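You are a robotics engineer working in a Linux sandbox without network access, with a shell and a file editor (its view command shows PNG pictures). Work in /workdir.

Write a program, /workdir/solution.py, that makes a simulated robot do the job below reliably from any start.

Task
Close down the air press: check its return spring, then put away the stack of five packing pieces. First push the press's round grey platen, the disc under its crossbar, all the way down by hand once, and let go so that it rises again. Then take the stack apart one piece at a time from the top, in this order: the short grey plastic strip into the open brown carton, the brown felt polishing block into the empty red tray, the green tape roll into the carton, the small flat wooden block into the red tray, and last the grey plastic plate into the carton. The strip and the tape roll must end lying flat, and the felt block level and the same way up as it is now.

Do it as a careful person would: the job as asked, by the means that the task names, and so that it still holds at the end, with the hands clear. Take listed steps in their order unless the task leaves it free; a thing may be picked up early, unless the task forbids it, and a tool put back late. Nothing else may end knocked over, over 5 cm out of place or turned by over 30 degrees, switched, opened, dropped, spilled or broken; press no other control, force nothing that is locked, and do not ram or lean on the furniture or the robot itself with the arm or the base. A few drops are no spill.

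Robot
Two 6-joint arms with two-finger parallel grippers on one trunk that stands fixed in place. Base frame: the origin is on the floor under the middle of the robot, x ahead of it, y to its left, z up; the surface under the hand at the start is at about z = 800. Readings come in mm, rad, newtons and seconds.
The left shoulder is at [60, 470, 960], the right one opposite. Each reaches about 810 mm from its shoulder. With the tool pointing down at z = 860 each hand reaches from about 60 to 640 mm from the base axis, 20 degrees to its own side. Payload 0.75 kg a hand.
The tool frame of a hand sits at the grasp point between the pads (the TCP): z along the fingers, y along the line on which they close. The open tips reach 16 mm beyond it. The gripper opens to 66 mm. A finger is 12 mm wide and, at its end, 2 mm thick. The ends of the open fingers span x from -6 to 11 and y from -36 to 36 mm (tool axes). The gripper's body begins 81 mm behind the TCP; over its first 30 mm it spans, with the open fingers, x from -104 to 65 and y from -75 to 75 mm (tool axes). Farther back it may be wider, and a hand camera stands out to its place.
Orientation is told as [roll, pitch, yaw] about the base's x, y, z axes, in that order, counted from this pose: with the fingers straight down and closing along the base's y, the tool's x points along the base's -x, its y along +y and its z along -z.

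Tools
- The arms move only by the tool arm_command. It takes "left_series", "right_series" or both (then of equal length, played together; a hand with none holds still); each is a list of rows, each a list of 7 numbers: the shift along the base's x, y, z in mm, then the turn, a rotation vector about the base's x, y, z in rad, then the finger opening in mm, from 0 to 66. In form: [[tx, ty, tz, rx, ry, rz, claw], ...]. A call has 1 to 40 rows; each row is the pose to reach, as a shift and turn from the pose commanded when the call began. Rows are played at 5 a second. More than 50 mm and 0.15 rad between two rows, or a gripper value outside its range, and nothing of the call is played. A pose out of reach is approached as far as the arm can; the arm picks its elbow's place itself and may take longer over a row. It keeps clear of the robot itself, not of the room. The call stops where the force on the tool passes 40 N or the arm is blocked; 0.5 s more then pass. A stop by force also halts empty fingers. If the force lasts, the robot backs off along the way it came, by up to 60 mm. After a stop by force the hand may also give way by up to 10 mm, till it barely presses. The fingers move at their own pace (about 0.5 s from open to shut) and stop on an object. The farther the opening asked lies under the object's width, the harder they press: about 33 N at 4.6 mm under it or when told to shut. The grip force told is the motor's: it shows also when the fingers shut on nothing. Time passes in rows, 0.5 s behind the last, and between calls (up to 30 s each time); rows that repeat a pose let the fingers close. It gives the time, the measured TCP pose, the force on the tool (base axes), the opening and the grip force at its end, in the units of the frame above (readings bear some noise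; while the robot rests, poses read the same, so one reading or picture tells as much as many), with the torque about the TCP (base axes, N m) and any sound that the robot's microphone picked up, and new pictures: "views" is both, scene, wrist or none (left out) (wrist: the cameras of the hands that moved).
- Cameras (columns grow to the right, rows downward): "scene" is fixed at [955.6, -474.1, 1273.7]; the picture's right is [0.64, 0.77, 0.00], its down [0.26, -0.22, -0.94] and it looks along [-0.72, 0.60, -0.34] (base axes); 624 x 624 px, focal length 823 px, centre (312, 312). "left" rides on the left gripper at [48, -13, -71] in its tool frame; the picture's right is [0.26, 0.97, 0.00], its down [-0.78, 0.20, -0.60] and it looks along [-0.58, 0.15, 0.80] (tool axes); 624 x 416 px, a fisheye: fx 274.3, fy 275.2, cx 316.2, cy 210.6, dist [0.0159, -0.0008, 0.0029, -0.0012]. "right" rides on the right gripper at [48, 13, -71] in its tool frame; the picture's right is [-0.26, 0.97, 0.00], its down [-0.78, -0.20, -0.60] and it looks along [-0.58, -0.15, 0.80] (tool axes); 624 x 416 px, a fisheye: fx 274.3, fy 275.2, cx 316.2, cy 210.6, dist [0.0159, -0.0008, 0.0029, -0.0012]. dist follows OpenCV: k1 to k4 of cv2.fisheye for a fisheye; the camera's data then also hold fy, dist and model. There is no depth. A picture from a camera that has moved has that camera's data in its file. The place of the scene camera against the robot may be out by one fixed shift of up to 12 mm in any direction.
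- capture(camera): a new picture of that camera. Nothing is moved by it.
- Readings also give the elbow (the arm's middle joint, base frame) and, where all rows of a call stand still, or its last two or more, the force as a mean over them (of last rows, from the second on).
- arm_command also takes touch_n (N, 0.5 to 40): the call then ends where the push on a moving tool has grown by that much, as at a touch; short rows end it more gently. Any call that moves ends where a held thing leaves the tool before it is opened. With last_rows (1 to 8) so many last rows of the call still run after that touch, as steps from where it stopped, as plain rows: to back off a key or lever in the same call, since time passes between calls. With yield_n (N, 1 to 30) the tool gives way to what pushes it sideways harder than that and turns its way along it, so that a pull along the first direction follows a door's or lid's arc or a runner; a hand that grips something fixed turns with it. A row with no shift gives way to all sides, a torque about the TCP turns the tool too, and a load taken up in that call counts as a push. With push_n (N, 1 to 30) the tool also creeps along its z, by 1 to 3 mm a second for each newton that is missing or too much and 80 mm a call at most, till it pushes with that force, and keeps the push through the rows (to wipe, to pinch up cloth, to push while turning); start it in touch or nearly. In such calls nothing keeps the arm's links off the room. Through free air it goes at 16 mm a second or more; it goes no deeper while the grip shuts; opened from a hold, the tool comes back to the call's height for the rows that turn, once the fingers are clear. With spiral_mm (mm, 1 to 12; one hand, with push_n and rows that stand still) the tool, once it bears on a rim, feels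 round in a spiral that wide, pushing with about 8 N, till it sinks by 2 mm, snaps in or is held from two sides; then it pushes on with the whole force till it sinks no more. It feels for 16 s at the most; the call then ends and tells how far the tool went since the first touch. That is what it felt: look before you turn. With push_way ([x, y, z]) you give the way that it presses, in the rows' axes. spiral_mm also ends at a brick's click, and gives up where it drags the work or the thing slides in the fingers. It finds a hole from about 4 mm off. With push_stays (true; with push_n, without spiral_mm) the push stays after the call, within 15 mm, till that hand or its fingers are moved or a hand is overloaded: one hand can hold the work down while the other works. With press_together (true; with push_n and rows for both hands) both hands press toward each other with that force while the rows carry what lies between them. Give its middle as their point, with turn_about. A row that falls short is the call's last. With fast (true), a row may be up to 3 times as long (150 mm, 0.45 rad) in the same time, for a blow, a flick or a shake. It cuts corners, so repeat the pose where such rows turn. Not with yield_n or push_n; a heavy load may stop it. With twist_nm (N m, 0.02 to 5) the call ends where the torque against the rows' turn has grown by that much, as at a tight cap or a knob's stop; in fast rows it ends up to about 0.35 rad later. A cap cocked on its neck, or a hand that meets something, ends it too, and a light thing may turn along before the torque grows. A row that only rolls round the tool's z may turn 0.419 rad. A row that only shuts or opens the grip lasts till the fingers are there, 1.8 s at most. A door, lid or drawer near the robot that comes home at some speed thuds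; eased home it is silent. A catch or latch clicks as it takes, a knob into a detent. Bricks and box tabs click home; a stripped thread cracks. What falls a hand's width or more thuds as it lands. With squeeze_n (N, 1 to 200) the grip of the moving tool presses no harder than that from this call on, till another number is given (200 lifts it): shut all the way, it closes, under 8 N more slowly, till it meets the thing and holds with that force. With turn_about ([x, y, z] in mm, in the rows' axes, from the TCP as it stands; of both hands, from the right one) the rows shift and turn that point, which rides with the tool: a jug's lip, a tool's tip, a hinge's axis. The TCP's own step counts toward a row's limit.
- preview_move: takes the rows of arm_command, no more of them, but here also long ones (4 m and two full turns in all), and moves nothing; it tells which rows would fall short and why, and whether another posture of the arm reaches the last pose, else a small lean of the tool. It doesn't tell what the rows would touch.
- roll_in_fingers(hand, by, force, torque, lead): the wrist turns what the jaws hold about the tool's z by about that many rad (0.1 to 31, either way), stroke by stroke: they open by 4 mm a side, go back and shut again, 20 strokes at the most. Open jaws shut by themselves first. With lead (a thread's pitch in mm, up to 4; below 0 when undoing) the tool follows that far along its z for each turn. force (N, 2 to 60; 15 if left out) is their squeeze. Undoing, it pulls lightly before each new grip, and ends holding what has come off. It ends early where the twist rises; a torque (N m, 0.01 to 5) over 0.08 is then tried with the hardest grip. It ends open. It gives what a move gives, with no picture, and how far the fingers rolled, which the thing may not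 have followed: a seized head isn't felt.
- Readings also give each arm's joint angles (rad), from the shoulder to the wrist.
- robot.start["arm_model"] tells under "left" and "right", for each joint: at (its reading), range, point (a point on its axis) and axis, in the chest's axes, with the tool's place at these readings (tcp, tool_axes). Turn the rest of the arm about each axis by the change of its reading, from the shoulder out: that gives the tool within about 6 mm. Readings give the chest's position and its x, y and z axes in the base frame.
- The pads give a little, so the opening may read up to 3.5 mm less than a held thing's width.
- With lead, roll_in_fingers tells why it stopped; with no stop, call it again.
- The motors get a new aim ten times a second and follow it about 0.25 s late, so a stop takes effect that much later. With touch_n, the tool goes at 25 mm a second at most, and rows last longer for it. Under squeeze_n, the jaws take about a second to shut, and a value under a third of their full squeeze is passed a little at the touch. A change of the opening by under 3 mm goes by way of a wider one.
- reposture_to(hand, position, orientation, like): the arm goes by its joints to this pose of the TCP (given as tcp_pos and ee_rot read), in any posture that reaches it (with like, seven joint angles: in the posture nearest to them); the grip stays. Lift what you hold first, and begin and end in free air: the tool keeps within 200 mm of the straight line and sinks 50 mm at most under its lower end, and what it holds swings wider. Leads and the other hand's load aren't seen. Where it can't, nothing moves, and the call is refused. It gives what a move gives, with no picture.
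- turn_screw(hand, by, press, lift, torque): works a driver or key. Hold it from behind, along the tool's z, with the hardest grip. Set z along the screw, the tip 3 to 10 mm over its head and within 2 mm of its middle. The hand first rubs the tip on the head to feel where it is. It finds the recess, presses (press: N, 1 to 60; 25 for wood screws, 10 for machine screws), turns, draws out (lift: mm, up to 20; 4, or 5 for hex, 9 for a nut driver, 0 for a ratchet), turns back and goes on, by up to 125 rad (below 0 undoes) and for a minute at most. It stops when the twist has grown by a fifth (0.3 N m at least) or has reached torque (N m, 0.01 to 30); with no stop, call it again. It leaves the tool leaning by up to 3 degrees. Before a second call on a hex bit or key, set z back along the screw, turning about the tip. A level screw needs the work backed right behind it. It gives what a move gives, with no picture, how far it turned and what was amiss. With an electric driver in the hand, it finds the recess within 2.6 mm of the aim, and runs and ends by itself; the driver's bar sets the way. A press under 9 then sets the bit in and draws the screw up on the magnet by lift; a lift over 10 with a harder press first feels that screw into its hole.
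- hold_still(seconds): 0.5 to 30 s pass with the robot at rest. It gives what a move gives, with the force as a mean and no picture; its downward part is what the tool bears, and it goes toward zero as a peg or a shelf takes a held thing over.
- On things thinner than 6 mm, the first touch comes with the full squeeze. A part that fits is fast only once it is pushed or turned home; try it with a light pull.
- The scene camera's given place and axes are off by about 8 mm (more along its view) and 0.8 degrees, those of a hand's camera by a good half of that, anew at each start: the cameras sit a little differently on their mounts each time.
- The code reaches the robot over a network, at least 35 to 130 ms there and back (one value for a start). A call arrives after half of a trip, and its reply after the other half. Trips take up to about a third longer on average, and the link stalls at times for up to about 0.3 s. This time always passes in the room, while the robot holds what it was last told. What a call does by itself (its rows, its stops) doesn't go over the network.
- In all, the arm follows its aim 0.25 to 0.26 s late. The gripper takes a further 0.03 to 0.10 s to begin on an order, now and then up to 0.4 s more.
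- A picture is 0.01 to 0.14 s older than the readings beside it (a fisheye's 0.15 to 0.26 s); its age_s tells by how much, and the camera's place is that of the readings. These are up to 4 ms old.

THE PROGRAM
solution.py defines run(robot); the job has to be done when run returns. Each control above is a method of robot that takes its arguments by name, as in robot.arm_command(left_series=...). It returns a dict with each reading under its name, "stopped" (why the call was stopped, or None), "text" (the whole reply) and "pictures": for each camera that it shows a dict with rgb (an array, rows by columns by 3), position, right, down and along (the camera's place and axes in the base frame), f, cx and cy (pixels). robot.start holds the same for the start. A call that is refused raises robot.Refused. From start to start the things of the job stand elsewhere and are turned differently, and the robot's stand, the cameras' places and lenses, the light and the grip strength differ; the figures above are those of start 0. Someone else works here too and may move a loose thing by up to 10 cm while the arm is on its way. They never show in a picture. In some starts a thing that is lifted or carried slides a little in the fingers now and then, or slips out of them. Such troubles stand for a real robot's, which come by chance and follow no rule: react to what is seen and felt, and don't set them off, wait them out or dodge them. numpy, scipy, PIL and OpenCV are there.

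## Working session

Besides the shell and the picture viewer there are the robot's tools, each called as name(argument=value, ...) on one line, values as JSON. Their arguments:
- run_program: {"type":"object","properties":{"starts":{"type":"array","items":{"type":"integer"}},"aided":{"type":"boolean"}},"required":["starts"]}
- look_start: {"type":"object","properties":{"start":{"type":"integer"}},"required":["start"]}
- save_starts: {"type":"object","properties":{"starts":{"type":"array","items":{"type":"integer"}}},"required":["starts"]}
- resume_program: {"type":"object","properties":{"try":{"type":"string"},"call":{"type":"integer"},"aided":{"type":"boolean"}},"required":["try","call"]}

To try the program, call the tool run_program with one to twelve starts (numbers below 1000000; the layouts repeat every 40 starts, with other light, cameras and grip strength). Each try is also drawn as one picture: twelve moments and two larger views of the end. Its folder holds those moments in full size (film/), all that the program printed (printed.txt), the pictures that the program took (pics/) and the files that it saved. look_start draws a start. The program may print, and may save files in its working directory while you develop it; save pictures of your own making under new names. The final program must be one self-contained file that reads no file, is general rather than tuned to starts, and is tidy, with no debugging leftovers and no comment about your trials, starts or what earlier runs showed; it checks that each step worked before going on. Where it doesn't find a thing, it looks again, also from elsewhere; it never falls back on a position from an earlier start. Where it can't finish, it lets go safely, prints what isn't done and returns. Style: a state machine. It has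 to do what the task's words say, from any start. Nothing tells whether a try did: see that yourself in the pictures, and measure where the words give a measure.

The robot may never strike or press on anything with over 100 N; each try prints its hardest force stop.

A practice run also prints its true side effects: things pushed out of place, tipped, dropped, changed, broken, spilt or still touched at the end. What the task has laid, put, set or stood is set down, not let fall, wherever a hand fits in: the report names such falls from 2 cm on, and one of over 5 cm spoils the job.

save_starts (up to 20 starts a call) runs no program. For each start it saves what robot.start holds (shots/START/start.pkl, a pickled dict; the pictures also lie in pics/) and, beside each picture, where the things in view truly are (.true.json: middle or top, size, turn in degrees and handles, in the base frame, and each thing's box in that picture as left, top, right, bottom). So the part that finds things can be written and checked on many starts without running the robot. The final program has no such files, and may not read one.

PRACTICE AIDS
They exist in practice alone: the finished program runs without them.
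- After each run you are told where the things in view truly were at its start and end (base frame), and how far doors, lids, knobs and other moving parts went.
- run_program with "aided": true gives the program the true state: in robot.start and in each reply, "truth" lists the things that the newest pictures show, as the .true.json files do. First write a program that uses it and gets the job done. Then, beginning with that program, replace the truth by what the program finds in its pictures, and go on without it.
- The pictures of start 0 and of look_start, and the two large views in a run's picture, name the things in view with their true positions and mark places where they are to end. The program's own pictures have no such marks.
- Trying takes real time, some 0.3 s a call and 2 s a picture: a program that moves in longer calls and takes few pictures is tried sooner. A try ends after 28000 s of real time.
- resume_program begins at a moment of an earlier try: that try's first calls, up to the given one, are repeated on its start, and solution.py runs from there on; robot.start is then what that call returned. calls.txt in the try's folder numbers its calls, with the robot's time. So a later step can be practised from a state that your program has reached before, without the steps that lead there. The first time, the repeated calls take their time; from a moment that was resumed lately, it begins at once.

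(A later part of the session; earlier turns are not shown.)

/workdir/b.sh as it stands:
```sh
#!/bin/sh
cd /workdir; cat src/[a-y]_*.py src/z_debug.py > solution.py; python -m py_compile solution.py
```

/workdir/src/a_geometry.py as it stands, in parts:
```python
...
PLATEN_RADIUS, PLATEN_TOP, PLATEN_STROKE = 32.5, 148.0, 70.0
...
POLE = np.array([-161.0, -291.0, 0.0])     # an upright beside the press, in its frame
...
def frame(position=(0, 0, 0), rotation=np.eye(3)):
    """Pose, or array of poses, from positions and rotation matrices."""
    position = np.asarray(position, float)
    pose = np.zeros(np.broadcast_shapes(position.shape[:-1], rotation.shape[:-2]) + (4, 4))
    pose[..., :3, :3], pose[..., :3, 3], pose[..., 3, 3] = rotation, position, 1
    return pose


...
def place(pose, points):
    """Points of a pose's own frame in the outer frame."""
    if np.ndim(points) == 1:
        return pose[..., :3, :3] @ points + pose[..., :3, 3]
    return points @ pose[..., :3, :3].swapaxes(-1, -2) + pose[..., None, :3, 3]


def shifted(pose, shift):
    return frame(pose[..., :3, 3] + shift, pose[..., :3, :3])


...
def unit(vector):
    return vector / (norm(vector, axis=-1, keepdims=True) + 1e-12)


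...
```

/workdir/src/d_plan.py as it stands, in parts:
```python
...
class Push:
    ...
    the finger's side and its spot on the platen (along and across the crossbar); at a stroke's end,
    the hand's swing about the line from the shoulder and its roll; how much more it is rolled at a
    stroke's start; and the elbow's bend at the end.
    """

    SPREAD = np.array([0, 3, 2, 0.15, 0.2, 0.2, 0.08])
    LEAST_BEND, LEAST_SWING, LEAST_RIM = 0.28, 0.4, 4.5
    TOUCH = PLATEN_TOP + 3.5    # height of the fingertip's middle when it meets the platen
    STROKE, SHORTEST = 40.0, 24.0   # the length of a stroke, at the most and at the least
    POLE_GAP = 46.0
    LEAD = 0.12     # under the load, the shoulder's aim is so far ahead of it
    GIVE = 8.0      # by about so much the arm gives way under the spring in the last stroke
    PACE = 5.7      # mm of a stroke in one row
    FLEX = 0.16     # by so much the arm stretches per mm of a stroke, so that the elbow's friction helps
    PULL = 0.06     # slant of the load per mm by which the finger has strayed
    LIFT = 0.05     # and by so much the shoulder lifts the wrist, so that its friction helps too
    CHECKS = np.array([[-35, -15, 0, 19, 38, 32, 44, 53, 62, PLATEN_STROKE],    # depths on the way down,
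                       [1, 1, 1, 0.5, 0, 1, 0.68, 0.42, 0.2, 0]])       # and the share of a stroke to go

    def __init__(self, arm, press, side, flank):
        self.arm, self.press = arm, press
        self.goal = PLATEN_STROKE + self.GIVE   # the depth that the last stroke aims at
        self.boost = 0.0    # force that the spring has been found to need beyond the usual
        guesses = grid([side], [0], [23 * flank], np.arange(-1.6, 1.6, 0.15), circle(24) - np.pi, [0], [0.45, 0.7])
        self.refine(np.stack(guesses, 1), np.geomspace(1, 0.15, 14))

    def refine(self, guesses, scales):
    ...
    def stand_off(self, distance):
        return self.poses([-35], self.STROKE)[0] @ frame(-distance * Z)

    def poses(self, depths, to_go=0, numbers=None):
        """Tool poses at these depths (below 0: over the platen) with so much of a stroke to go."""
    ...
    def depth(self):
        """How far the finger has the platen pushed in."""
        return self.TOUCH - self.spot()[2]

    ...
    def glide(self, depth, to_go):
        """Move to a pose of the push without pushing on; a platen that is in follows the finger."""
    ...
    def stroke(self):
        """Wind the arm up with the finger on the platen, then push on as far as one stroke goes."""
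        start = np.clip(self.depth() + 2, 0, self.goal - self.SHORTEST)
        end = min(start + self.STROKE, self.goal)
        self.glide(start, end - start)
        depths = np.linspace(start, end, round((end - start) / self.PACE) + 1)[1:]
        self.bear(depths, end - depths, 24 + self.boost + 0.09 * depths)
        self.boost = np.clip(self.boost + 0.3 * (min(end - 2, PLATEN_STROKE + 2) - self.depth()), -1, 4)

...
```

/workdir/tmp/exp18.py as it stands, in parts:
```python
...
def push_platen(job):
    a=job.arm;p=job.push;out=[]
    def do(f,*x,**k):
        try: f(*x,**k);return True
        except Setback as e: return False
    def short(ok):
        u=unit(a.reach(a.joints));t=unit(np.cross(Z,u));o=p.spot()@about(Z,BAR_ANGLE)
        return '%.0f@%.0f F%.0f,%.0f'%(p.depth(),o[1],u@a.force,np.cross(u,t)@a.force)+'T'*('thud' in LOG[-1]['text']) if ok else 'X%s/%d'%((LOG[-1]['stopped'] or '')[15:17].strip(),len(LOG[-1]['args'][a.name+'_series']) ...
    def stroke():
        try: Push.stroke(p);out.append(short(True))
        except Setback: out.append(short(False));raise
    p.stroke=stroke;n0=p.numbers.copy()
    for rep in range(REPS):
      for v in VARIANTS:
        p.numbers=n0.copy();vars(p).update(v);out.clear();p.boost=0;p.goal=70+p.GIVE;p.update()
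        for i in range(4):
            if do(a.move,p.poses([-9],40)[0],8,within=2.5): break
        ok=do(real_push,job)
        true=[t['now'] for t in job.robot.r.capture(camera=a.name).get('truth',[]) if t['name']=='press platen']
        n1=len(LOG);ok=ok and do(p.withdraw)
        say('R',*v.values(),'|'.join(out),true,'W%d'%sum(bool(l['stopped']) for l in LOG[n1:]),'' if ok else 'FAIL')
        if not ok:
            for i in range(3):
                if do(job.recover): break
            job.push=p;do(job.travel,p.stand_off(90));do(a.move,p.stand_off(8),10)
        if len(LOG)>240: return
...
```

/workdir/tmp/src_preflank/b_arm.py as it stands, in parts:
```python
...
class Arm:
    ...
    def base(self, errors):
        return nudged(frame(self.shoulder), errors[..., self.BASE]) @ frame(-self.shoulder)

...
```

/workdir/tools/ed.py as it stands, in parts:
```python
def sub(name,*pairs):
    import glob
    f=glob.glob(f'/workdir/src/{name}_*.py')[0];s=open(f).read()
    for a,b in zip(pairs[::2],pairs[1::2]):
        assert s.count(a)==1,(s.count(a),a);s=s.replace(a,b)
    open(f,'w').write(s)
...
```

```bash
cd /workdir && cat src/a_geometry.py && cat src/b_arm.py
```

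```text
"""Close down the air press: push its platen down once, then put away the stack.

Lengths are in mm and angles in rad; a pose is a 4 x 4 matrix. One Kalman filter, fed with the
outlines that the hand cameras see, learns where the things are and how far each hand is off its
readings. The state machine at the end of the file (Job) acts on that estimate.
"""
import itertools
from contextlib import suppress
from functools import cache, partial, reduce

import cv2
import numpy as np
from numpy.linalg import inv, norm
from scipy.spatial import ConvexHull
from scipy.spatial.transform import Rotation

BENCH = 800.0       # height of the work surface
WIDE_OPEN = 66.0    # largest finger opening
TIP = np.array([4.3, 0.0, 16.3])    # middle of the fingertips, tool frame
WALL = 2.5          # thickness of the containers' walls and floors
BAR_ANGLE = 0.681   # direction of the press's crossbar
PLATEN_RADIUS, PLATEN_TOP, PLATEN_STROKE = 32.5, 148.0, 70.0
HOSES = {"blue": [(-110, -20, 124), (-108, -100, 124), (-112, -125, 50)],       # in the press's frame
         "red": [(-14, 40, 278), (-20, 100, 262), (-21, 135, 230), (-21, 143, 60)]}
POLE = np.array([-161.0, -291.0, 0.0])     # an upright beside the press, in its frame
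X, Y, Z = np.eye(3)
RANDOM = np.random.default_rng(0)


# ------------------------------------------------------------------ rigid motions

def frame(position=(0, 0, 0), rotation=np.eye(3)):
    """Pose, or array of poses, from positions and rotation matrices."""
    position = np.asarray(position, float)
    pose = np.zeros(np.broadcast_shapes(position.shape[:-1], rotation.shape[:-2]) + (4, 4))
    pose[..., :3, :3], pose[..., :3, 3], pose[..., 3, 3] = rotation, position, 1
    return pose


def turn(vector):
    """Rotation matrices of rotation vectors."""
    vector = np.array(vector, float)
    return Rotation.from_rotvec(vector.reshape(-1, 3)).as_matrix().reshape(vector.shape + (3,))


def about(axis, angle):
    return turn(np.multiply.outer(angle, axis))


def place(pose, points):
    """Points of a pose's own frame in the outer frame."""
    if np.ndim(points) == 1:
        return pose[..., :3, :3] @ points + pose[..., :3, 3]
    return points @ pose[..., :3, :3].swapaxes(-1, -2) + pose[..., None, :3, 3]


def shifted(pose, shift):
    return frame(pose[..., :3, 3] + shift, pose[..., :3, :3])


def nudged(pose, twist):
    """The pose shifted by twist[:3] and turned about its own origin by twist[3:]."""
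    return frame(pose[..., :3, 3] + twist[..., :3], turn(twist[..., 3:]) @ pose[..., :3, :3])


def twist_between(start, end):
    change = end[..., :3, :3] @ start[..., :3, :3].swapaxes(-1, -2)
    vector = Rotation.from_matrix(change.reshape(-1, 3, 3)).as_rotvec().reshape(change.shape[:-1])
    return np.concatenate([end[..., :3, 3] - start[..., :3, 3], vector], -1)


def heading(pose):
    return np.arctan2(pose[1, 0], pose[0, 0])


def unit(vector):
    return vector / (norm(vector, axis=-1, keepdims=True) + 1e-12)


def ramp(value, zero_at, one_at):
    return np.clip((value - zero_at) / (one_at - zero_at), 0, 1)


def grid(*axes):
    """Every combination of the given values, as one array per axis."""
    return [values.ravel() for values in np.meshgrid(*axes, indexing="ij")]


def circle(count):
    return np.arange(count) * 2 * np.pi / count


def evolve(guesses, score, mutate, scales, keep, brood):
    """Random search that breeds from the best guesses at shrinking scales; gives the winner."""
    for scale in scales:
        best = guesses[np.argsort(-score(guesses, scale))[:keep]]
        guesses = np.concatenate([best, mutate(np.repeat(best, brood, 0), scale)])
    return guesses[np.argmax(score(guesses, scales[-1]))]


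# ------------------------------------------------------------------ shapes

class Solid:
    """A convex body: its face planes and points spread along its edges."""

    def __init__(self, corners, colour=None, step=4.0, creased=False, skip=lambda point: False):
        self.corners, self.colour = np.array(corners, float), colour
        hull = ConvexHull(self.corners)
        self.planes = np.unique(hull.equations.round(6), axis=0)
        samples = []
        for face, neighbours in enumerate(hull.neighbors):
            for corner, other in enumerate(neighbours):
                first, second = hull.equations[[face, other], :3]
                if other < face or first @ second > 0.9999:
                    continue
                start, end = self.corners[np.delete(hull.simplices[face], corner)]
                count = max(1, round(norm(end - start) / step))
                span = unit(np.cross(first, second)) * norm(end - start) / count
                samples += [(start + (end - start) * (i + 0.5) / count, span, first, second)
                            for i in range(count)]
        samples = [sample for sample in samples if not skip(sample[0])]
        self.points, self.spans, self.first, self.second = np.array(samples).swapaxes(0, 1)
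        self.creases = creased & ((self.first * self.second).sum(1) < 0.5)

    def distance(self, points):
        """A lower bound of the distance of points from the body, negative inside."""
        return reduce(np.maximum, (points @ plane[:3] + plane[3] for plane in self.planes))

    def entry(self, eye, rays):
        """After how many times its length each ray from the eye enters the body (inf: never)."""
        slope = rays @ self.planes[:, :3].T
        crossing = -(eye @ self.planes[:, :3].T + self.planes[:, 3]) / np.where(slope == 0, 1e-12, slope)
        enter = np.where(slope < 0, crossing, 0).max(-1)
        return np.where(enter < np.where(slope >= 0, crossing, np.inf).min(-1), enter, np.inf)


def cuboid(xs, ys, zs):
    return np.array(list(itertools.product(xs, ys, zs)), float)


def slab(length, width, *heights):
    return cuboid((-length / 2, length / 2), (-width / 2, width / 2), heights)


def drum(diameter, *heights, sides=36):
    angle, height = grid(circle(sides), heights)
    return np.c_[diameter / 2 * np.cos(angle), diameter / 2 * np.sin(angle), height]


def hose(radius, *course):
    """Corners of the straight pieces that stand for a hose."""
    knot = slab(2 * radius, 2 * radius, -radius, radius)
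    return [np.vstack([knot + start, knot + end]) for start, end in itertools.pairwise(course)]


def finger(side, opening, back):
    """Corners of a finger from its tip to the tool's z = back; it tapers evenly."""
    length = TIP[2] - back
    root = cuboid((-0.8 - 0.353 * length, 9.4 + 0.201 * length), (0.088 * length, 0.455 * length), [back])
    corners = np.vstack([cuboid((-0.8, 9.4), (0, 0.4), [TIP[2]]), root])
    return (corners + Y * opening / 2) * (1, side, 1)


@cache
def hand_solids(arm_side, opening):
    """The two fingers, their carriages, the rail, the motor, the two cameras, the wrist and the crank."""
    parts = [finger(side, opening, -56) for side in (-1, 1)]
    parts += [(cuboid((-20, 16), (4, 27), (-80, -56)) + Y * opening / 2) * (1, side, 1) for side in (-1, 1)]
    parts += [np.vstack([cuboid((-24, 16), (-75, 75), (-99, -81)), cuboid((-12, 5), (-72, 72), [-73]),
                         cuboid([19], (-45, 45), (-99, -73))]),
              cuboid((-36, 12), (-20, 20), (-165, -99)),
              slab(15, 17, -7.5, 7.5) @ about(Y, 0.63) + (53.5, -14.5 * arm_side, -78.5),
              cuboid((-22, 55), (-22, 22), (-12, 12)) @ about(Y, -0.44) + (-87, 0, -115),
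              cuboid((-30, 30), (-30, 30), (-220, -140)),
              cuboid((0, 28), (-50, 50), (-99, -90))]
    return [Solid(corners, step=100) for corners in parts]


class Thing:
    """Something to be found: the solids that show in pictures, and those that are in the way."""

    def __init__(self, name, looks, body=None, masks=(), plainness=0.55):
        self.name, self.looks, self.body = name, looks, looks if body is None else body
        self.masks = masks      # solids of its own that can hide its outline
        self.plainness = plainness      # share of its outline that a search must find
        self.colour = looks[0].colour
        self.corners = np.vstack([solid.corners for solid in looks])
        self.size = np.ptp(self.corners, axis=0)
        self.grips = [(side * axis, np.zeros(3), width) for axis, width in zip((X, Y, Z), self.size)
                      for side in (-1, 1) if width < WIDE_OPEN - 5]     # closing axis, middle, width
        self.rests = about(X, [0.0])    # the ways in which it can lie
        self.may_lean = False   # whether it may end up on top of others, not quite level
        self.pose = None        # in the base frame, or in the tool frame of the holder
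        self.holder = None
        self.slots = None       # its place in the filter's state

    def top(self):
        return place(self.pose, self.corners)[:, 2].max()

    def bottom(self):
        return place(self.pose, self.corners)[:, 2].min()

    def holds(self, other):
        """Whether the middle of another thing lies inside this one's box."""
        return (abs(place(inv(self.pose), other.pose[:3, 3])) < self.size / 2).all()


def make_block(name, length, width, height, colour, may_lean=False):
    block = Thing(name, [Solid(slab(length, width, -height / 2, height / 2), colour)])
    block.may_lean = may_lean
    return block


def make_felt_block():
    sole = Solid(slab(60, 40, -16, -10), "pale")
    back = Solid(np.vstack([slab(59, 39, -10, 12.5), slab(57, 37, 15), slab(52, 32, 16)]), "brown")
    block = Thing("felt block", [back, sole], [Solid(slab(60, 40, -16, 16), "brown")], [sole, back])
    block.rests = np.concatenate([about(X, circle(4)), about(Y, circle(4)[1::2])])
    return block


def make_tape_roll():
    roll = Thing("tape roll", [Solid(drum(62, -9.5, 9.5), "green")],
                 [Solid(drum(62.5, -9.5, 9.5, sides=18), "green")])
    roll.grips = [(side * axis, 25 * spoke, width) for spoke in drum(2, 0, sides=24)
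                  for axis, width in ((spoke, 12), (Z, 19)) for side in (-1, 1)]
    return roll


def make_stack(pieces):
    """The pieces, top one first, as one thing, and the height of each one's middle in it."""
    thickness = np.array([piece.size[2] for piece in pieces])
    heights = thickness.sum() / 2 - np.cumsum(thickness) + thickness / 2
    looks = [Solid(solid.corners + height * Z, solid.colour, 8)
             for piece, height in zip(pieces, heights) for solid in piece.looks]
    looks.sort(key=lambda solid: solid.colour in ("grey", "pale"))      # a telling colour first
    return Thing("stack", looks, masks=looks), heights


def make_container(name, length, width, height, colour):
    half = height / 2
    shell = np.vstack([slab(length - 1.8, width - 1.8, -half), slab(length - 0.5, width - 0.5, half)])
    walls = [slab(WALL, width, -half, half) + side * X * (length - WALL) / 2 for side in (-1, 1)]
    walls += [slab(length, WALL, -half, half) + side * Y * (width - WALL) / 2 for side in (-1, 1)]
    floor = Solid(slab(length, width, -half, WALL - half), colour, step=200)
    shell = Solid(shell, colour, 5, skip=lambda point: point[2] < 0 and abs(point[:2]).min() < 44)  # labels
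    return Thing(name, [shell], [Solid(corners, colour, 6) for corners in walls] + [floor], plainness=0.75)


def make_fingers(opening):
    return Thing("fingers", [Solid(finger(side, opening, -32), "dark", 2, skip=lambda point: point[2] < -31)
                             for side in (-1, 1)])


def make_platen():
    return Thing("platen", [Solid(drum(2 * PLATEN_RADIUS, PLATEN_TOP - 14, PLATEN_TOP), None, creased=True)])


def make_press():
    """The press, about the point of the bench under its ram; its x points away from the operator."""
    bar = Solid(slab(227, 19, 152, 170.5) @ about(Z, BAR_ANGLE).T, None, 6)
    cylinder = Solid(drum(23, 170, 280, sides=16), None, 6)
    pipe = Solid(drum(9.3, 5, 130, sides=12) + (-110.8, 16.4, 0), None, 8)
    parts = [slab(28, 28, 0, 152) + side * np.array([81, 65, 0]) for side in (-1, 1)]
    parts += [slab(14, 14, 170, 178) + (-81, -65, 0), drum(26, 170, 297, sides=6)]
    parts += [np.vstack([drum(11, 0, 132, sides=8), drum(7, 135.5, sides=8)]) + (-111, 16, 0)]
    parts += hose(5, (-111, 16, 124), *HOSES["blue"]) + hose(5, (0, 0, 278), *HOSES["red"])
    parts += [cuboid((-35, 90), (-160, 45), (0, 60)), cuboid((-165, -35), (-210, 31), (0, 55)),
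              cuboid((-146, -15), (225, 450), (0, 48)), cuboid((-142, -15), (-310, -220), (0, 90)),
              cuboid((-30, 70), (-195, -72), (0, 72)), cuboid((-28, 60), (-320, -197), (0, 105)),
              slab(28, 28, 0, 700) + POLE, slab(34, 34, 250, 700) + (-198, -302, 0)]
    return Thing("press", [bar, cylinder, pipe], [bar] + [Solid(corners, step=8) for corners in parts], [bar], 0.68)


# ------------------------------------------------------------------ arms

class Setback(Exception):
    """A step did not work out."""


class Blocked(Setback):
    """A move was stopped before its end."""


class Arm:
    """One arm: its kinematics, its learnt errors and moves that make up for joint friction."""

    JOINTS = [0, 1, 3, 4, 5, 6]     # the readings that belong to real joints
    SAG = np.array([0, 14, 8, 0, 0, 0]) * 1e-3          # mean lag of a joint behind its aim
    STICTION = np.array([2, 17, 9, 3, 3, 1]) * 1e-3     # added lag against the way it moves
    STIFFNESS = np.array([100, 180, 215, 45, 60, 18]) * 1e3     # N mm per rad
    AT_EASE = 35.0      # so far short of full reach, the arm moves freely
    OFFSET, PLAY, BASE, HAND, MOUNT = (slice(i, i + 6) for i in range(0, 30, 6))
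    ERROR_SIGMA = np.array([0.02, 0.02, 0.02, 0.04, 0.04, 0.04,
                            0.0012, 0.0015, 0.0015, 0.003, 0.003, 0.003,
                            6, 6, 6, 0.007, 0.007, 0.007,
                            1, 1, 1, 0.008, 0.008, 0.008,
                            4, 4, 4, 0.009, 0.009, 0.009])

    def __init__(self, robot, name):
        self.robot, self.name = robot, name
        model = robot.start["arm_model"][name]
        points = np.array(model["point"])[self.JOINTS]
        self.limits = np.array(model["range"])[self.JOINTS]
        self.shoulder = points[1] + robot.start["chest position"]
        self.side = np.sign(self.shoulder[1])
        self.signs = np.where([1, 0, 0, 1, 0, 1], np.sign(model["axis"][0][2]), 1)
        self.upper, self.fore = norm(points[2] - points[1]), norm(points[4] - points[2])
        self.span, self.hand = self.upper + self.fore - 1, norm(model["tcp"] - points[4])
        self.crook = np.arccos(unit(points[4] - points[2]) @ unit(points[2] - points[1]))
        self.crook = model["at"][3] - self.crook    # elbow reading at which the arm is straight
        self.errors, self.slots = np.zeros(30), None
        self.read(robot.start)
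        self.stiction, self.load, self.leanings = self.STICTION, np.zeros(3), 0
        self.aim, self.claw = self.joints - self.lag(self.joints, 0), WIDE_OPEN
        self.calibrated = False
        picture = robot.start["pictures"][name]
        axes = Rotation.from_matrix(np.c_[picture["right"], picture["down"], picture["along"]])
        self.mount = inv(self.forward(self.joints)) @ frame(picture["position"], axes.as_matrix())
        self.lens = Lens(picture)
        self.last_look = self.joints

    def read(self, reply):
        self.joints = np.array(reply[self.name + "_joint angles"])[self.JOINTS]
        self.opening = reply[self.name + "_grip_width"]
        self.force = np.array(reply[self.name + "_ft_force"])
        self.heard = reply.get("heard", "")

    def solids(self, opening):
        return hand_solids(self.side, round(opening))

    def forward(self, joints):
        """Tool pose of an ideal arm at these joint angles."""
        waist, shoulder, elbow, swivel, pitch, roll = np.moveaxis(joints * self.signs, -1, 0)
        upper = about(Z, waist) @ about(Y, shoulder + self.crook)
        fore = about(Z, waist) @ about(Y, shoulder + elbow)
        tool = fore @ about(Z, swivel) @ about(Y, pitch) @ about(Z, roll)
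        return frame(self.shoulder + (self.upper * upper + self.fore * fore + self.hand * tool) @ Z, tool)

    def reach(self, joints):
        """From the shoulder to the wrist."""
        return place(self.forward(joints), -self.hand * Z) - self.shoulder

    def base(self, errors):
        return nudged(frame(self.shoulder), errors[..., self.BASE]) @ frame(-self.shoulder)

    def tool(self, joints=None, errors=None):
        """Where the tool truly is at these readings, as far as the arm's errors are known."""
        joints = self.joints if joints is None else joints
        errors = self.errors if errors is None else errors
        ideal = self.forward(joints + errors[..., self.OFFSET] + errors[..., self.PLAY])
        return self.base(errors) @ ideal @ nudged(frame(), errors[..., self.HAND])

    def solve(self, pose, reserve=6):
        """Readings that bring the tool to a pose, or a reserve short of full reach; and the reach to spare."""
        ideal = inv(self.base(self.errors)) @ pose @ inv(nudged(frame(), self.errors[self.HAND]))
        x, y, z = np.moveaxis(place(ideal, -self.hand * Z) - self.shoulder, -1, 0)
        spare = self.span - np.sqrt(x * x + y * y + z * z)
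        stretch = self.span - np.clip(spare, reserve, 500)
        bend = np.arccos((stretch ** 2 - self.upper ** 2 - self.fore ** 2) / (2 * self.upper * self.fore))
        lean = np.arctan2(np.hypot(x, y), z) - np.arctan2(np.sin(bend), self.upper / self.fore + np.cos(bend))
        waist = np.arctan2(y, x)
        wrist = (about(Z, waist) @ about(Y, lean + bend)).swapaxes(-1, -2) @ ideal[..., :3, :3]
        joints = np.stack([waist, lean - self.crook, bend + self.crook,
                           np.arctan2(wrist[..., 1, 2], wrist[..., 0, 2]),
                           np.arccos(np.clip(wrist[..., 2, 2], -1, 1)),
                           np.arctan2(wrist[..., 2, 1], -wrist[..., 2, 0])], -1)
        joints = joints * self.signs - self.errors[self.OFFSET] - self.errors[self.PLAY]
        room = np.minimum(joints - self.limits[:, 0], self.limits[:, 1] - joints).min(-1)
        room = np.minimum(room, joints[..., 4] - 0.2)
        return joints, np.minimum(spare, 300 * (room - 0.04))

    def play(self, aims, claw=None, rest=1, **options):
        """Send joint aims as rows of arm_command."""
        claw = self.claw if claw is None else float(np.clip(claw, 0, WIDE_OPEN))
        steps = [self.aim]
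        for aim in aims:
            gap = twist_between(self.forward(steps[-1]), self.forward(aim))
            count = int(max(norm(gap[:3]) / 45, norm(gap[3:]) / 0.14)) + 1
            steps += list(np.linspace(steps[-1], aim, count + 1)[1:])
        claws = list(np.linspace(self.claw, claw, len(steps))[1:]) + [claw] * rest
        steps = steps[1:] + steps[-1:] * rest
        for first in range(0, len(steps), 40):
            part = slice(first, first + 40)
            rows = np.c_[twist_between(self.forward(self.aim), self.forward(np.array(steps[part]))), claws[part]]
            reply = self.robot.arm_command(**{self.name + "_series": rows.tolist()}, **options)
            self.read(reply)
            self.aim, self.claw = steps[part][-1], claws[part][-1]
            if reply["stopped"]:
                self.aim, self.load, self.leanings = self.joints, np.zeros(3), 5
                raise Blocked(reply["stopped"])
            if "out of reach" in reply["text"]:
                self.aim = self.joints
                raise Blocked("the hand falls short of its aim")
        return reply

    def raise_elbow(self):
        """An elbow that has sunk through the straight position comes back as the straight arm sinks."""
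        if self.joints[2] < self.crook:
            path = np.tile(self.joints, (3, 1))
            path[:, 1] -= 0.25, 0.15, 0.4
            path[:, 2] = self.crook, self.crook, self.crook + 0.5
            self.aim = self.joints - self.lag(self.joints, 0)
            self.play(path)

    def lag(self, joints, way):
        """How far the joints rest off their aims after moving a given way (-1 to 1 for each)."""
        load = np.ones(6)
        load[1] = norm(self.reach(joints)[:2]) / 500
        return load * self.SAG - way * (0.4 + 0.6 * load) * self.stiction

    def follow(self, path, claw=None, retries=4):
        """Move along a path of readings, each aim led by the lag; the miss teaches the friction."""
        start, middle = self.joints, self.lag(self.joints, 0)
        way = way_before = np.clip((start - self.aim - middle) / (self.lag(start, 1) - middle), -1, 1)
        self.aim, self.leanings = start - self.lag(start, way), 0
        aims, anchor = [], start
        for joints in path:
            moving = abs(joints - anchor) > 0.0015
            way, anchor = np.where(moving, np.sign(joints - anchor), way), np.where(moving, joints, anchor)
            if not aims:
                aims.append(0.3 * self.aim + 0.7 * (start - self.lag(start, way)))
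            aims.append(joints - self.lag(joints, way))
        try:
            self.play(aims, claw)
        except Blocked:     # near full reach, friction alone can trip the force stop
            if not retries or self.joints[2] - self.crook > 0.9:
                raise
            return self.follow(path[np.argmin(norm(path - self.joints, axis=1)):], claw, retries - 1)
        miss = self.joints - path[-1]
        overshoot = np.clip(miss * (way - way_before) / 2, -self.STICTION, self.STICTION)
        self.stiction = np.clip(self.stiction - 0.15 * overshoot, 0.3 * self.STICTION, 2 * self.STICTION)
        self.aim = self.aim + 0.6 * (abs(self.joints - start) > 0.003) * miss

    def strain(self, joints, point, force):
        """How far a force on a point of the tool holds the joints off their aims."""
        work = place(self.forward(joints + 1e-5 * np.eye(7, 6, -1)), point) @ force
        return (work[1:] - work[0]) / 1e-5 / self.STIFFNESS

    def lean(self, path, point, loads, sinks):
        """Move along a path of readings while a point of the tool bears the given forces."""
        def aim(joints, way, load, drag):
            return (joints - self.lag(joints, way * (1, 0, 0, 1, 1, 1)) - self.strain(joints, point, load)
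                    - self.strain(joints, -self.hand * Z, drag))

        self.leanings += 1      # the force read tells the aim: well along the arm, and on average in height
        felt = aim(self.joints, np.zeros(6), self.load, self.force - self.load)
        stray, along = self.reach(felt) - self.reach(self.aim), unit(self.reach(self.aim))
        stray = along * (along @ stray) + Z * stray[2] / min(self.leanings, 5)
        self.aim = self.solve(shifted(self.tool(self.aim), stray), reserve=0)[0]
        ways = (np.diff([self.joints, *path], axis=0) / 0.002).clip(-1, 1)
        drag = (4 if sinks else -8) * Z     # the friction of shoulder and elbow, as a force on the wrist
        self.play([aim(*row, drag) for row in zip(path, ways, loads)])
        self.load = loads[-1]

    def path_to(self, pose, step, joints=None):
        """Readings that take the tool along a straight line while the wrist joints turn evenly."""
        joints = self.joints if joints is None else joints
        start, end = self.tool(joints), self.solve(pose)[0]
        count = int(max(norm(pose[:3, 3] - start[:3, 3]), 250 * abs(end - joints).max()) / step) + 1
        share = np.linspace(0, 1, count + 1)[1:, None]
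        share = (share + 0.5 - 0.5 * np.cos(np.pi * share)) / 2
        turning = self.tool(joints + share * (end - joints))
        reserve = np.interp(share[:, 0], (0, 1), self.span - norm(self.reach(np.array([joints, end])), axis=1))
        path = self.solve(frame(start[:3, 3] + share * (pose - start)[:3, 3], turning[:, :3, :3]),
                          np.minimum(reserve, self.AT_EASE))[0]
        path = np.unwrap(np.vstack([joints, path]), axis=0)[1:]
        return np.clip(path, self.limits[:, 0] + 0.03, self.limits[:, 1] - 0.03)

    def move(self, pose, step=25.0, within=None):
        """Go to a pose at about `step` mm a row; with `within`, correct till it is that near."""
        self.follow(self.path_to(pose, step))
        for _ in range(5 if within else 0):
            if norm(place(self.tool(), TIP) - place(pose, TIP)) < within:
                break
            self.follow(self.path_to(pose, step))

    def grip(self, opening, rows=1):
        try:
            self.play([self.aim] * rows, opening, rest=2)
        except Blocked:     # the hand bears on something: ease it first
            self.move(shifted(self.tool(), 2 * Z))
            self.play([self.aim] * rows, opening, rest=2)

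    def photograph(self):
        reply = self.play([self.aim], views="wrist")
        return View(self, reply["pictures"][self.name]["rgb"])
```

```bash
cd /workdir && cat tools/t9.py; cat tmp/g7.py; cat tools/ed.py; cat tools/r.sh tools/s.sh; diff tmp/src_preflank/d_plan.py src/d_plan.py
```

```text
exec(open('/workdir/tools/dev.py').read())
CASES=[('left',(651,-43)),('left',(651,-93)),('right',(651,-93)),('right',(651,-143)),('right',(701,-143)),('right',(701,-93)),('right',(751,-193))]
COMBOS=[(1,1),(-1,1),(1,-1),(-1,-1)]
if len(sys.argv)>1: exec(sys.argv[1])
for hnd,xy in CASES:
  for sd,fl in COMBOS:
    a=Arm(types.SimpleNamespace(start=start(0)),hnd);press=make_press();press.pose=frame(xy+(800,));t0=time.time()
    p=Push(a,press,sd,fl);P=p.poses(p.CHECKS[0],p.STROKE*p.CHECKS[1]);z=P[[2,-1],:3,2]
    w=[]
    for i,h in enumerate(a.solids(66)):
        for j,b in enumerate(press.body):
            c=clearance([h],P,[types.SimpleNamespace(pose=press.pose,body=[b])],862);w.append((round(float(c.min()),1),i,j,int(c.argmin())))
    print(hnd[0],xy,'%.1f'%p.merit,p.numbers[:3].round(),np.degrees(p.numbers[3:]).round(),'tilt',np.degrees(np.arccos(-z[:,2])).round(),' '.join('%.1f:%d-%d@%d'%x for x in sorted(w)[:4]),p.lat[0].round(),flush=True)
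exec(open('/workdir/tools/dev.py').read())
S=Push.STROKE=28;L=72-S;Push.CHECKS=np.array([[-35,-15,0,S,L/2,L,72-.75*S,72-.5*S,72-.25*S,70],[1,1,1,0,1,1,.75,.5,.25,0]])
for hnd,xy,sd,fl in (('right',(701,-93),1,-1),('right',(701,-143),1,-1),('right',(651,-143),-1,-1),('right',(651,-93),-1,1),('left',(651,-43),-1,1)):
    a=Arm(types.SimpleNamespace(start=start(0)),hnd);press=make_press();press.pose=frame(xy+(800,))
    p=Push(a,press,sd,fl);P=p.poses([-35],S)[0];print(xy,'%.1f'%p.merit,np.degrees(p.numbers[3:]),[place(inv(press.pose)@P,p.fingertip(s)) for s in (sd,-sd)],place(inv(press.pose)@P,-a.hand*Z))
    for way in ((-.85,.2,.7),(-.85,0,.7),(-.6,.1,1),(-.3,.15,1),(-1,0,.5)):
        Q=shifted(P,np.outer([0,15,30,45,60,75,90],way));u=unit((place(Q,-a.hand*Z)-a.shoulder)*(1,1,0))
        print('  ',way,clearance(a.solids(66),Q,[press]).round(),np.cross(place(press.pose,POLE)-a.shoulder,u)[[0,-1],2].round(),a.solve(Q)[1][[0,-1]].round())
def sub(name,*pairs):
    import glob
    f=glob.glob(f'/workdir/src/{name}_*.py')[0];s=open(f).read()
    for a,b in zip(pairs[::2],pairs[1::2]):
        assert s.count(a)==1,(s.count(a),a);s=s.replace(a,b)
    open(f,'w').write(s)
def cut(name,a,b,new):
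    import glob
    f=glob.glob(f'/workdir/src/{name}_*.py')[0];s=open(f).read();assert s.count(a)==1,(s.count(a),a);i=s.index(a);j=s.index(b,i) if b else len(s)
    open(f,'w').write(s[:i]+new+s[j:])
for d in /workdir/runs/$1*; do echo ${d##*/} $(grep ' push ' $d/notes.txt); grep ' R ' $d/notes.txt | sed 's/ R / /' | sort -s -k2,${2:-3} | cut -c1-260; done
#!/bin/sh
# short digest of runs
for d in /workdir/runs/$1*; do echo "== ${d##*/}"; python - $d <<'P'
import sys,re
o=[]
for l in open(sys.argv[1]+'/notes.txt'):
    n,_,t=l.strip().partition(' ');t=t.strip()
    if re.match(r'd-?\d',t):
        d=float(t.split()[0][1:]);o.append('%.0f'%d if d<60 else t.replace(' at ','@').replace(' ',''))
    elif t.startswith('STOP'): o.append('X'+n if 'F at' in t else 'STOP%s(%s)'%(n,t[5:50]))
    elif t.startswith('SOUND'): o.append(t.split()[-1]+n)
    elif t.startswith('push'): o.append(' '.join(t.split()[1:3]))
    elif t.startswith('PLATEN'): o.append('DOWN' if 'True' in t else 'UP')
    elif t.startswith('MOVED'): o.append('MOVED%s:%s'%(n,t[6:10]))
    elif t.startswith('PLAN'): o.append('|'+t[5:7]+('L' if ' left ' in t else 'R')+re.search(r' m(-?\d+)',t).group(1))
    elif 'Setback' in t: o.append('SETBACK'+n)
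    elif t.startswith('wall'): o.append(t)
print(' '.join(o))
P
done
74a75
>     POLE_GAP = 46.0
84c85
<     def __init__(self, arm, press, side):
---
>     def __init__(self, arm, press, side, flank):
88c89
<         guesses = grid([side], [0], [23], np.arange(-1.6, 1.6, 0.15), circle(24) - np.pi, [0], [0.45, 0.7])
---
>         guesses = grid([side], [0], [23 * flank], np.arange(-1.6, 1.6, 0.15), circle(24) - np.pi, [0], [0.45, 0.7])
115c116
<             spot = np.broadcast_arrays(along, across - 0.4 * (depth + 12).clip(max=0), self.TOUCH - depth)
---
>             spot = np.broadcast_arrays(along, across * (1 - (depth + 12).clip(max=0) / 60), self.TOUCH - depth)
141a143,146
>         wrists, pole = place(poses, -self.arm.hand * Z), place(self.press.pose, POLE)
>         wrists, pole = ((point - place(self.arm.base(self.arm.errors), self.arm.shoulder)) * (1, 1, 0) for point in (wrists, pole))
>         self.lat = abs(np.cross(unit(wrists), pole)[..., 2])
>         body = np.minimum(body, self.lat.min(1) - self.POLE_GAP)
```

```bash
cd /workdir && cat > tmp/e.py <<'E'
from ed import *
sub('d','''    STROKE, SHORTEST = 40.0, 24.0   # the length of a stroke, at the most and at the least
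    POLE_GAP = 46.0
''','''    STROKE = 28.0   # the length of a stroke
    POLE_GAP = 46.0     # the arm's plane has to pass the pole's middle at this distance
''',
'''    CHECKS = np.array([[-35, -15, 0, 19, 38, 32, 44, 53, 62, PLATEN_STROKE],    # depths on the way down,
                       [1, 1, 1, 0.5, 0, 1, 0.68, 0.42, 0.2, 0]])       # and the share of a stroke to go
''','''    CHECKS = np.array([[-35, -15, 0, 28, 22, 44, 51, 58, 65, PLATEN_STROKE],    # depths on the way down,
                       [1, 1, 1, 0, 1, 1, 0.75, 0.5, 0.25, 0]])         # and the share of a stroke to go
''',
'''        return self.poses([-35], self.STROKE)[0] @ frame(-distance * Z)
''','''        """A pose on the way in: along the fingers or, on the flank of the pole, from above."""
        pose = self.poses([-35], self.STROKE)[0]
        way = -pose[:3, 2] if self.numbers[2] > 0 else self.press.pose[:3, :3] @ (-0.6, 0.1, 1)
        return shifted(pose, distance * way)
''',
'''        wrists, pole = place(poses, -self.arm.hand * Z), place(self.press.pose, POLE)
        wrists, pole = ((point - place(self.arm.base(self.arm.errors), self.arm.shoulder)) * (1, 1, 0) for point in (wrists, pole))
        self.lat = abs(np.cross(unit(wrists), pole)[..., 2])
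        body = np.minimum(body, self.lat.min(1) - self.POLE_GAP)
''','''        shoulder = place(self.arm.base(self.arm.errors), self.arm.shoulder)
        beside = unit(np.cross(place(poses, -self.arm.hand * Z) - shoulder, Z))
        body = np.minimum(body, abs(beside @ (place(self.press.pose, POLE) - shoulder)).min(1) - self.POLE_GAP)
''',
'''        start = np.clip(self.depth() + 2, 0, self.goal - self.SHORTEST)
        end = min(start + self.STROKE, self.goal)
        self.glide(start, end - start)
        depths = np.linspace(start, end, round((end - start) / self.PACE) + 1)[1:]
''','''        start = np.clip(self.depth() + 2, 0, self.goal - self.STROKE)
        end = start + self.STROKE
        self.glide(start, self.STROKE)
        depths = np.linspace(start, end, round(self.STROKE / self.PACE) + 1)[1:]
''')
E
PYTHONPATH=tools python tmp/e.py && ./b.sh && sed -i 's/,p.lat\[0\].round()//' tools/t9.py && python tools/t9.py | cut -c1-150
```

```text
l (651, -43) 8.1 [ 1.  6. 23.] [  24. -146.  -15.   43.] tilt [87. 73.] 7.3:1-4@1 7.5:0-0@8 7.9:0-10@0 8.1:1-5@3
l (651, -43) 7.6 [-1. 10. 23.] [ 25.  37. -15.  44.] tilt [89. 76.] 6.8:1-0@8 7.2:0-5@9 7.8:1-4@5 8.7:1-10@0
l (651, -43) -26.3 [ 1.  2. -4.] [-38.  16.  44.  34.] tilt [91. 79.] -5.8:1-4@0 -5.4:1-0@1 -4.8:2-5@9 -4.8:2-6@9
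l (651, -43) -29.2 [-1.  1. -4.] [ 23. -27. -24.  33.] tilt [88. 72.] -9.2:4-6@4 -8.9:6-0@8 -8.9:6-1@8 -8.9:6-2@8
l (651, -93) -13.2 [ 1. -1. 33.] [-27. -41.  27.  31.] tilt [90. 76.] 0.8:7-12@9 3.4:7-11@3 9.3:0-0@9 10.6:0-11@0
l (651, -93) -5.6 [-1. -0. 31.] [ 26.   8. -42.  33.] tilt [90. 78.] 1.4:0-5@7 1.4:1-12@9 2.9:0-6@4 3.0:4-6@4
l (651, -93) -276.4 [  1.   2. -21.] [-50.  39. 103.  44.] tilt [98. 86.] -23.7:4-0@7 -23.7:4-1@7 -23.7:4-2@7 -23.7:4-3@7
l (651, -93) -282.9 [ -1.   0. -26.] [-32. 124.  73.  47.] tilt [95. 91.] -26.0:6-0@7 -26.0:6-1@7 -26.0:6-2@7 -26.0:6-3@7
r (651, -93) 2.6 [ 1. 10. 25.] [ -32. -162.   11.   24.] tilt [57. 40.] 4.8:4-5@8 5.0:4-0@9 5.3:1-0@9 5.3:5-5@9
r (651, -93) 3.7 [-1. -8. 24.] [-33.  20.   7.  30.] tilt [57. 41.] 5.5:6-6@9 5.6:4-5@8 5.7:0-0@9 5.7:6-5@9
r (651, -93) 2.8 [  1.  -9. -25.] [  32. -124.   -3.   47.] tilt [74. 59.] 4.4:1-1@2 4.4:5-1@9 4.7:0-4@3 4.7:4-1@9
r (651, -93) 3.7 [ -1.   8. -24.] [ 29.  73. -13.  31.] tilt [70. 53.] 5.1:0-0@3 5.4:6-0@9 5.5:4-1@9 7.6:9-0@3
r (651, -143) 7.1 [ 1.  4. 24.] [ -33. -159.    7.   37.] tilt [54. 38.] 7.8:1-0@9 9.7:4-0@9 9.7:4-5@8 9.9:5-5@9
r (651, -143) 4.9 [-1. -6. 24.] [-35.  26.  11.  41.] tilt [57. 41.] 6.2:7-10@3 6.2:9-5@9 8.9:0-0@9 10.4:6-5@9
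r (651, -143) 6.3 [  1.  -4. -23.] [  36. -121.   -5.   37.] tilt [69. 53.] 7.3:1-4@1 7.6:1-1@3 7.8:1-0@3 8.0:4-1@9
r (651, -143) 7.0 [ -1.  11. -22.] [ 46.  67. -12.  39.] tilt [75. 60.] 6.0:0-0@2 6.6:0-17@9 7.1:0-4@1 9.7:4-1@9
r (701, -143) 1.5 [ 1. 10. 25.] [ -28. -168.   19.   21.] tilt [59. 41.] 3.7:4-5@8 3.8:4-0@9 4.7:1-0@9 5.0:5-5@9
r (701, -143) 3.2 [-1. -7. 25.] [-28.  14.  14.  27.] tilt [58. 41.] 5.1:0-0@9 5.4:4-0@9 5.5:9-5@9 5.6:4-5@8
r (701, -143) 5.1 [  1.  -7. -23.] [  48. -140.   -3.   31.] tilt [81. 66.] 5.3:1-1@1 5.3:1-17@8 6.7:0-4@3 8.1:7-3@9
r (701, -143) 2.6 [ -1. -11. -23.] [ 41.  65. -24.  27.] tilt [76. 58.] 4.6:6-0@9 4.7:7-18@7 4.8:0-1@3 5.1:9-1@9
r (701, -93) -10.4 [  1. -12.  24.] [ -26. -142.   14.   16.] tilt [62. 44.] -3.7:4-1@9 -3.7:4-5@8 -3.2:4-0@9 -1.1:3-6@6
r (701, -93) -7.2 [-1. -1. 27.] [-26.  27.  14.  19.] tilt [65. 48.] -2.4:4-5@7 -2.3:4-0@9 -1.2:4-1@9 -1.1:0-0@9
r (701, -93) 3.7 [  1.  -8. -25.] [  43. -135.   -6.   30.] tilt [82. 67.] 4.5:1-17@8 4.6:1-1@5 5.8:0-4@3 6.1:5-1@9
r (701, -93) 0.5 [ -1. -11. -24.] [ 37.  70. -29.  24.] tilt [78. 60.] 2.3:2-1@9 2.3:6-0@9 2.3:9-1@9 2.5:7-18@7
r (751, -193) -2.4 [  1. -15.  22.] [ -23. -154.    7.   17.] tilt [58. 41.] -0.9:4-5@8 1.0:4-0@9 2.3:4-1@9 2.9:1-0@3
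r (751, -193) 1.2 [-1. -4. 26.] [-24.   9.  19.  20.] tilt [61. 44.] 3.6:4-5@8 3.6:9-5@9 5.2:4-0@9 5.7:0-0@9
r (751, -193) -18.2 [  1.   4. -15.] [-46. -68.  37.  27.] tilt [85. 68.] -5.4:6-0@8 -5.1:5-5@9 -4.8:0-4@0 -4.6:4-6@3
r (751, -193) -11.2 [ -1.  -3. -25.] [43. 39.  3. 30.] tilt [83. 69.] -3.9:6-0@7 -3.3:4-1@5 -3.2:9-1@8 -1.1:6-3@6
```

```bash
cd /workdir && sed -i 's/p.poses(\[-9\],40)/p.poses([-9],p.STROKE)/' tmp/exp18.py && ./b.sh; cat tmp/exp18.py >> solution.py; echo "REPS=6;VARIANTS=[dict(GIVE=7)]" >> solution.py
```

```text
(no output)
```

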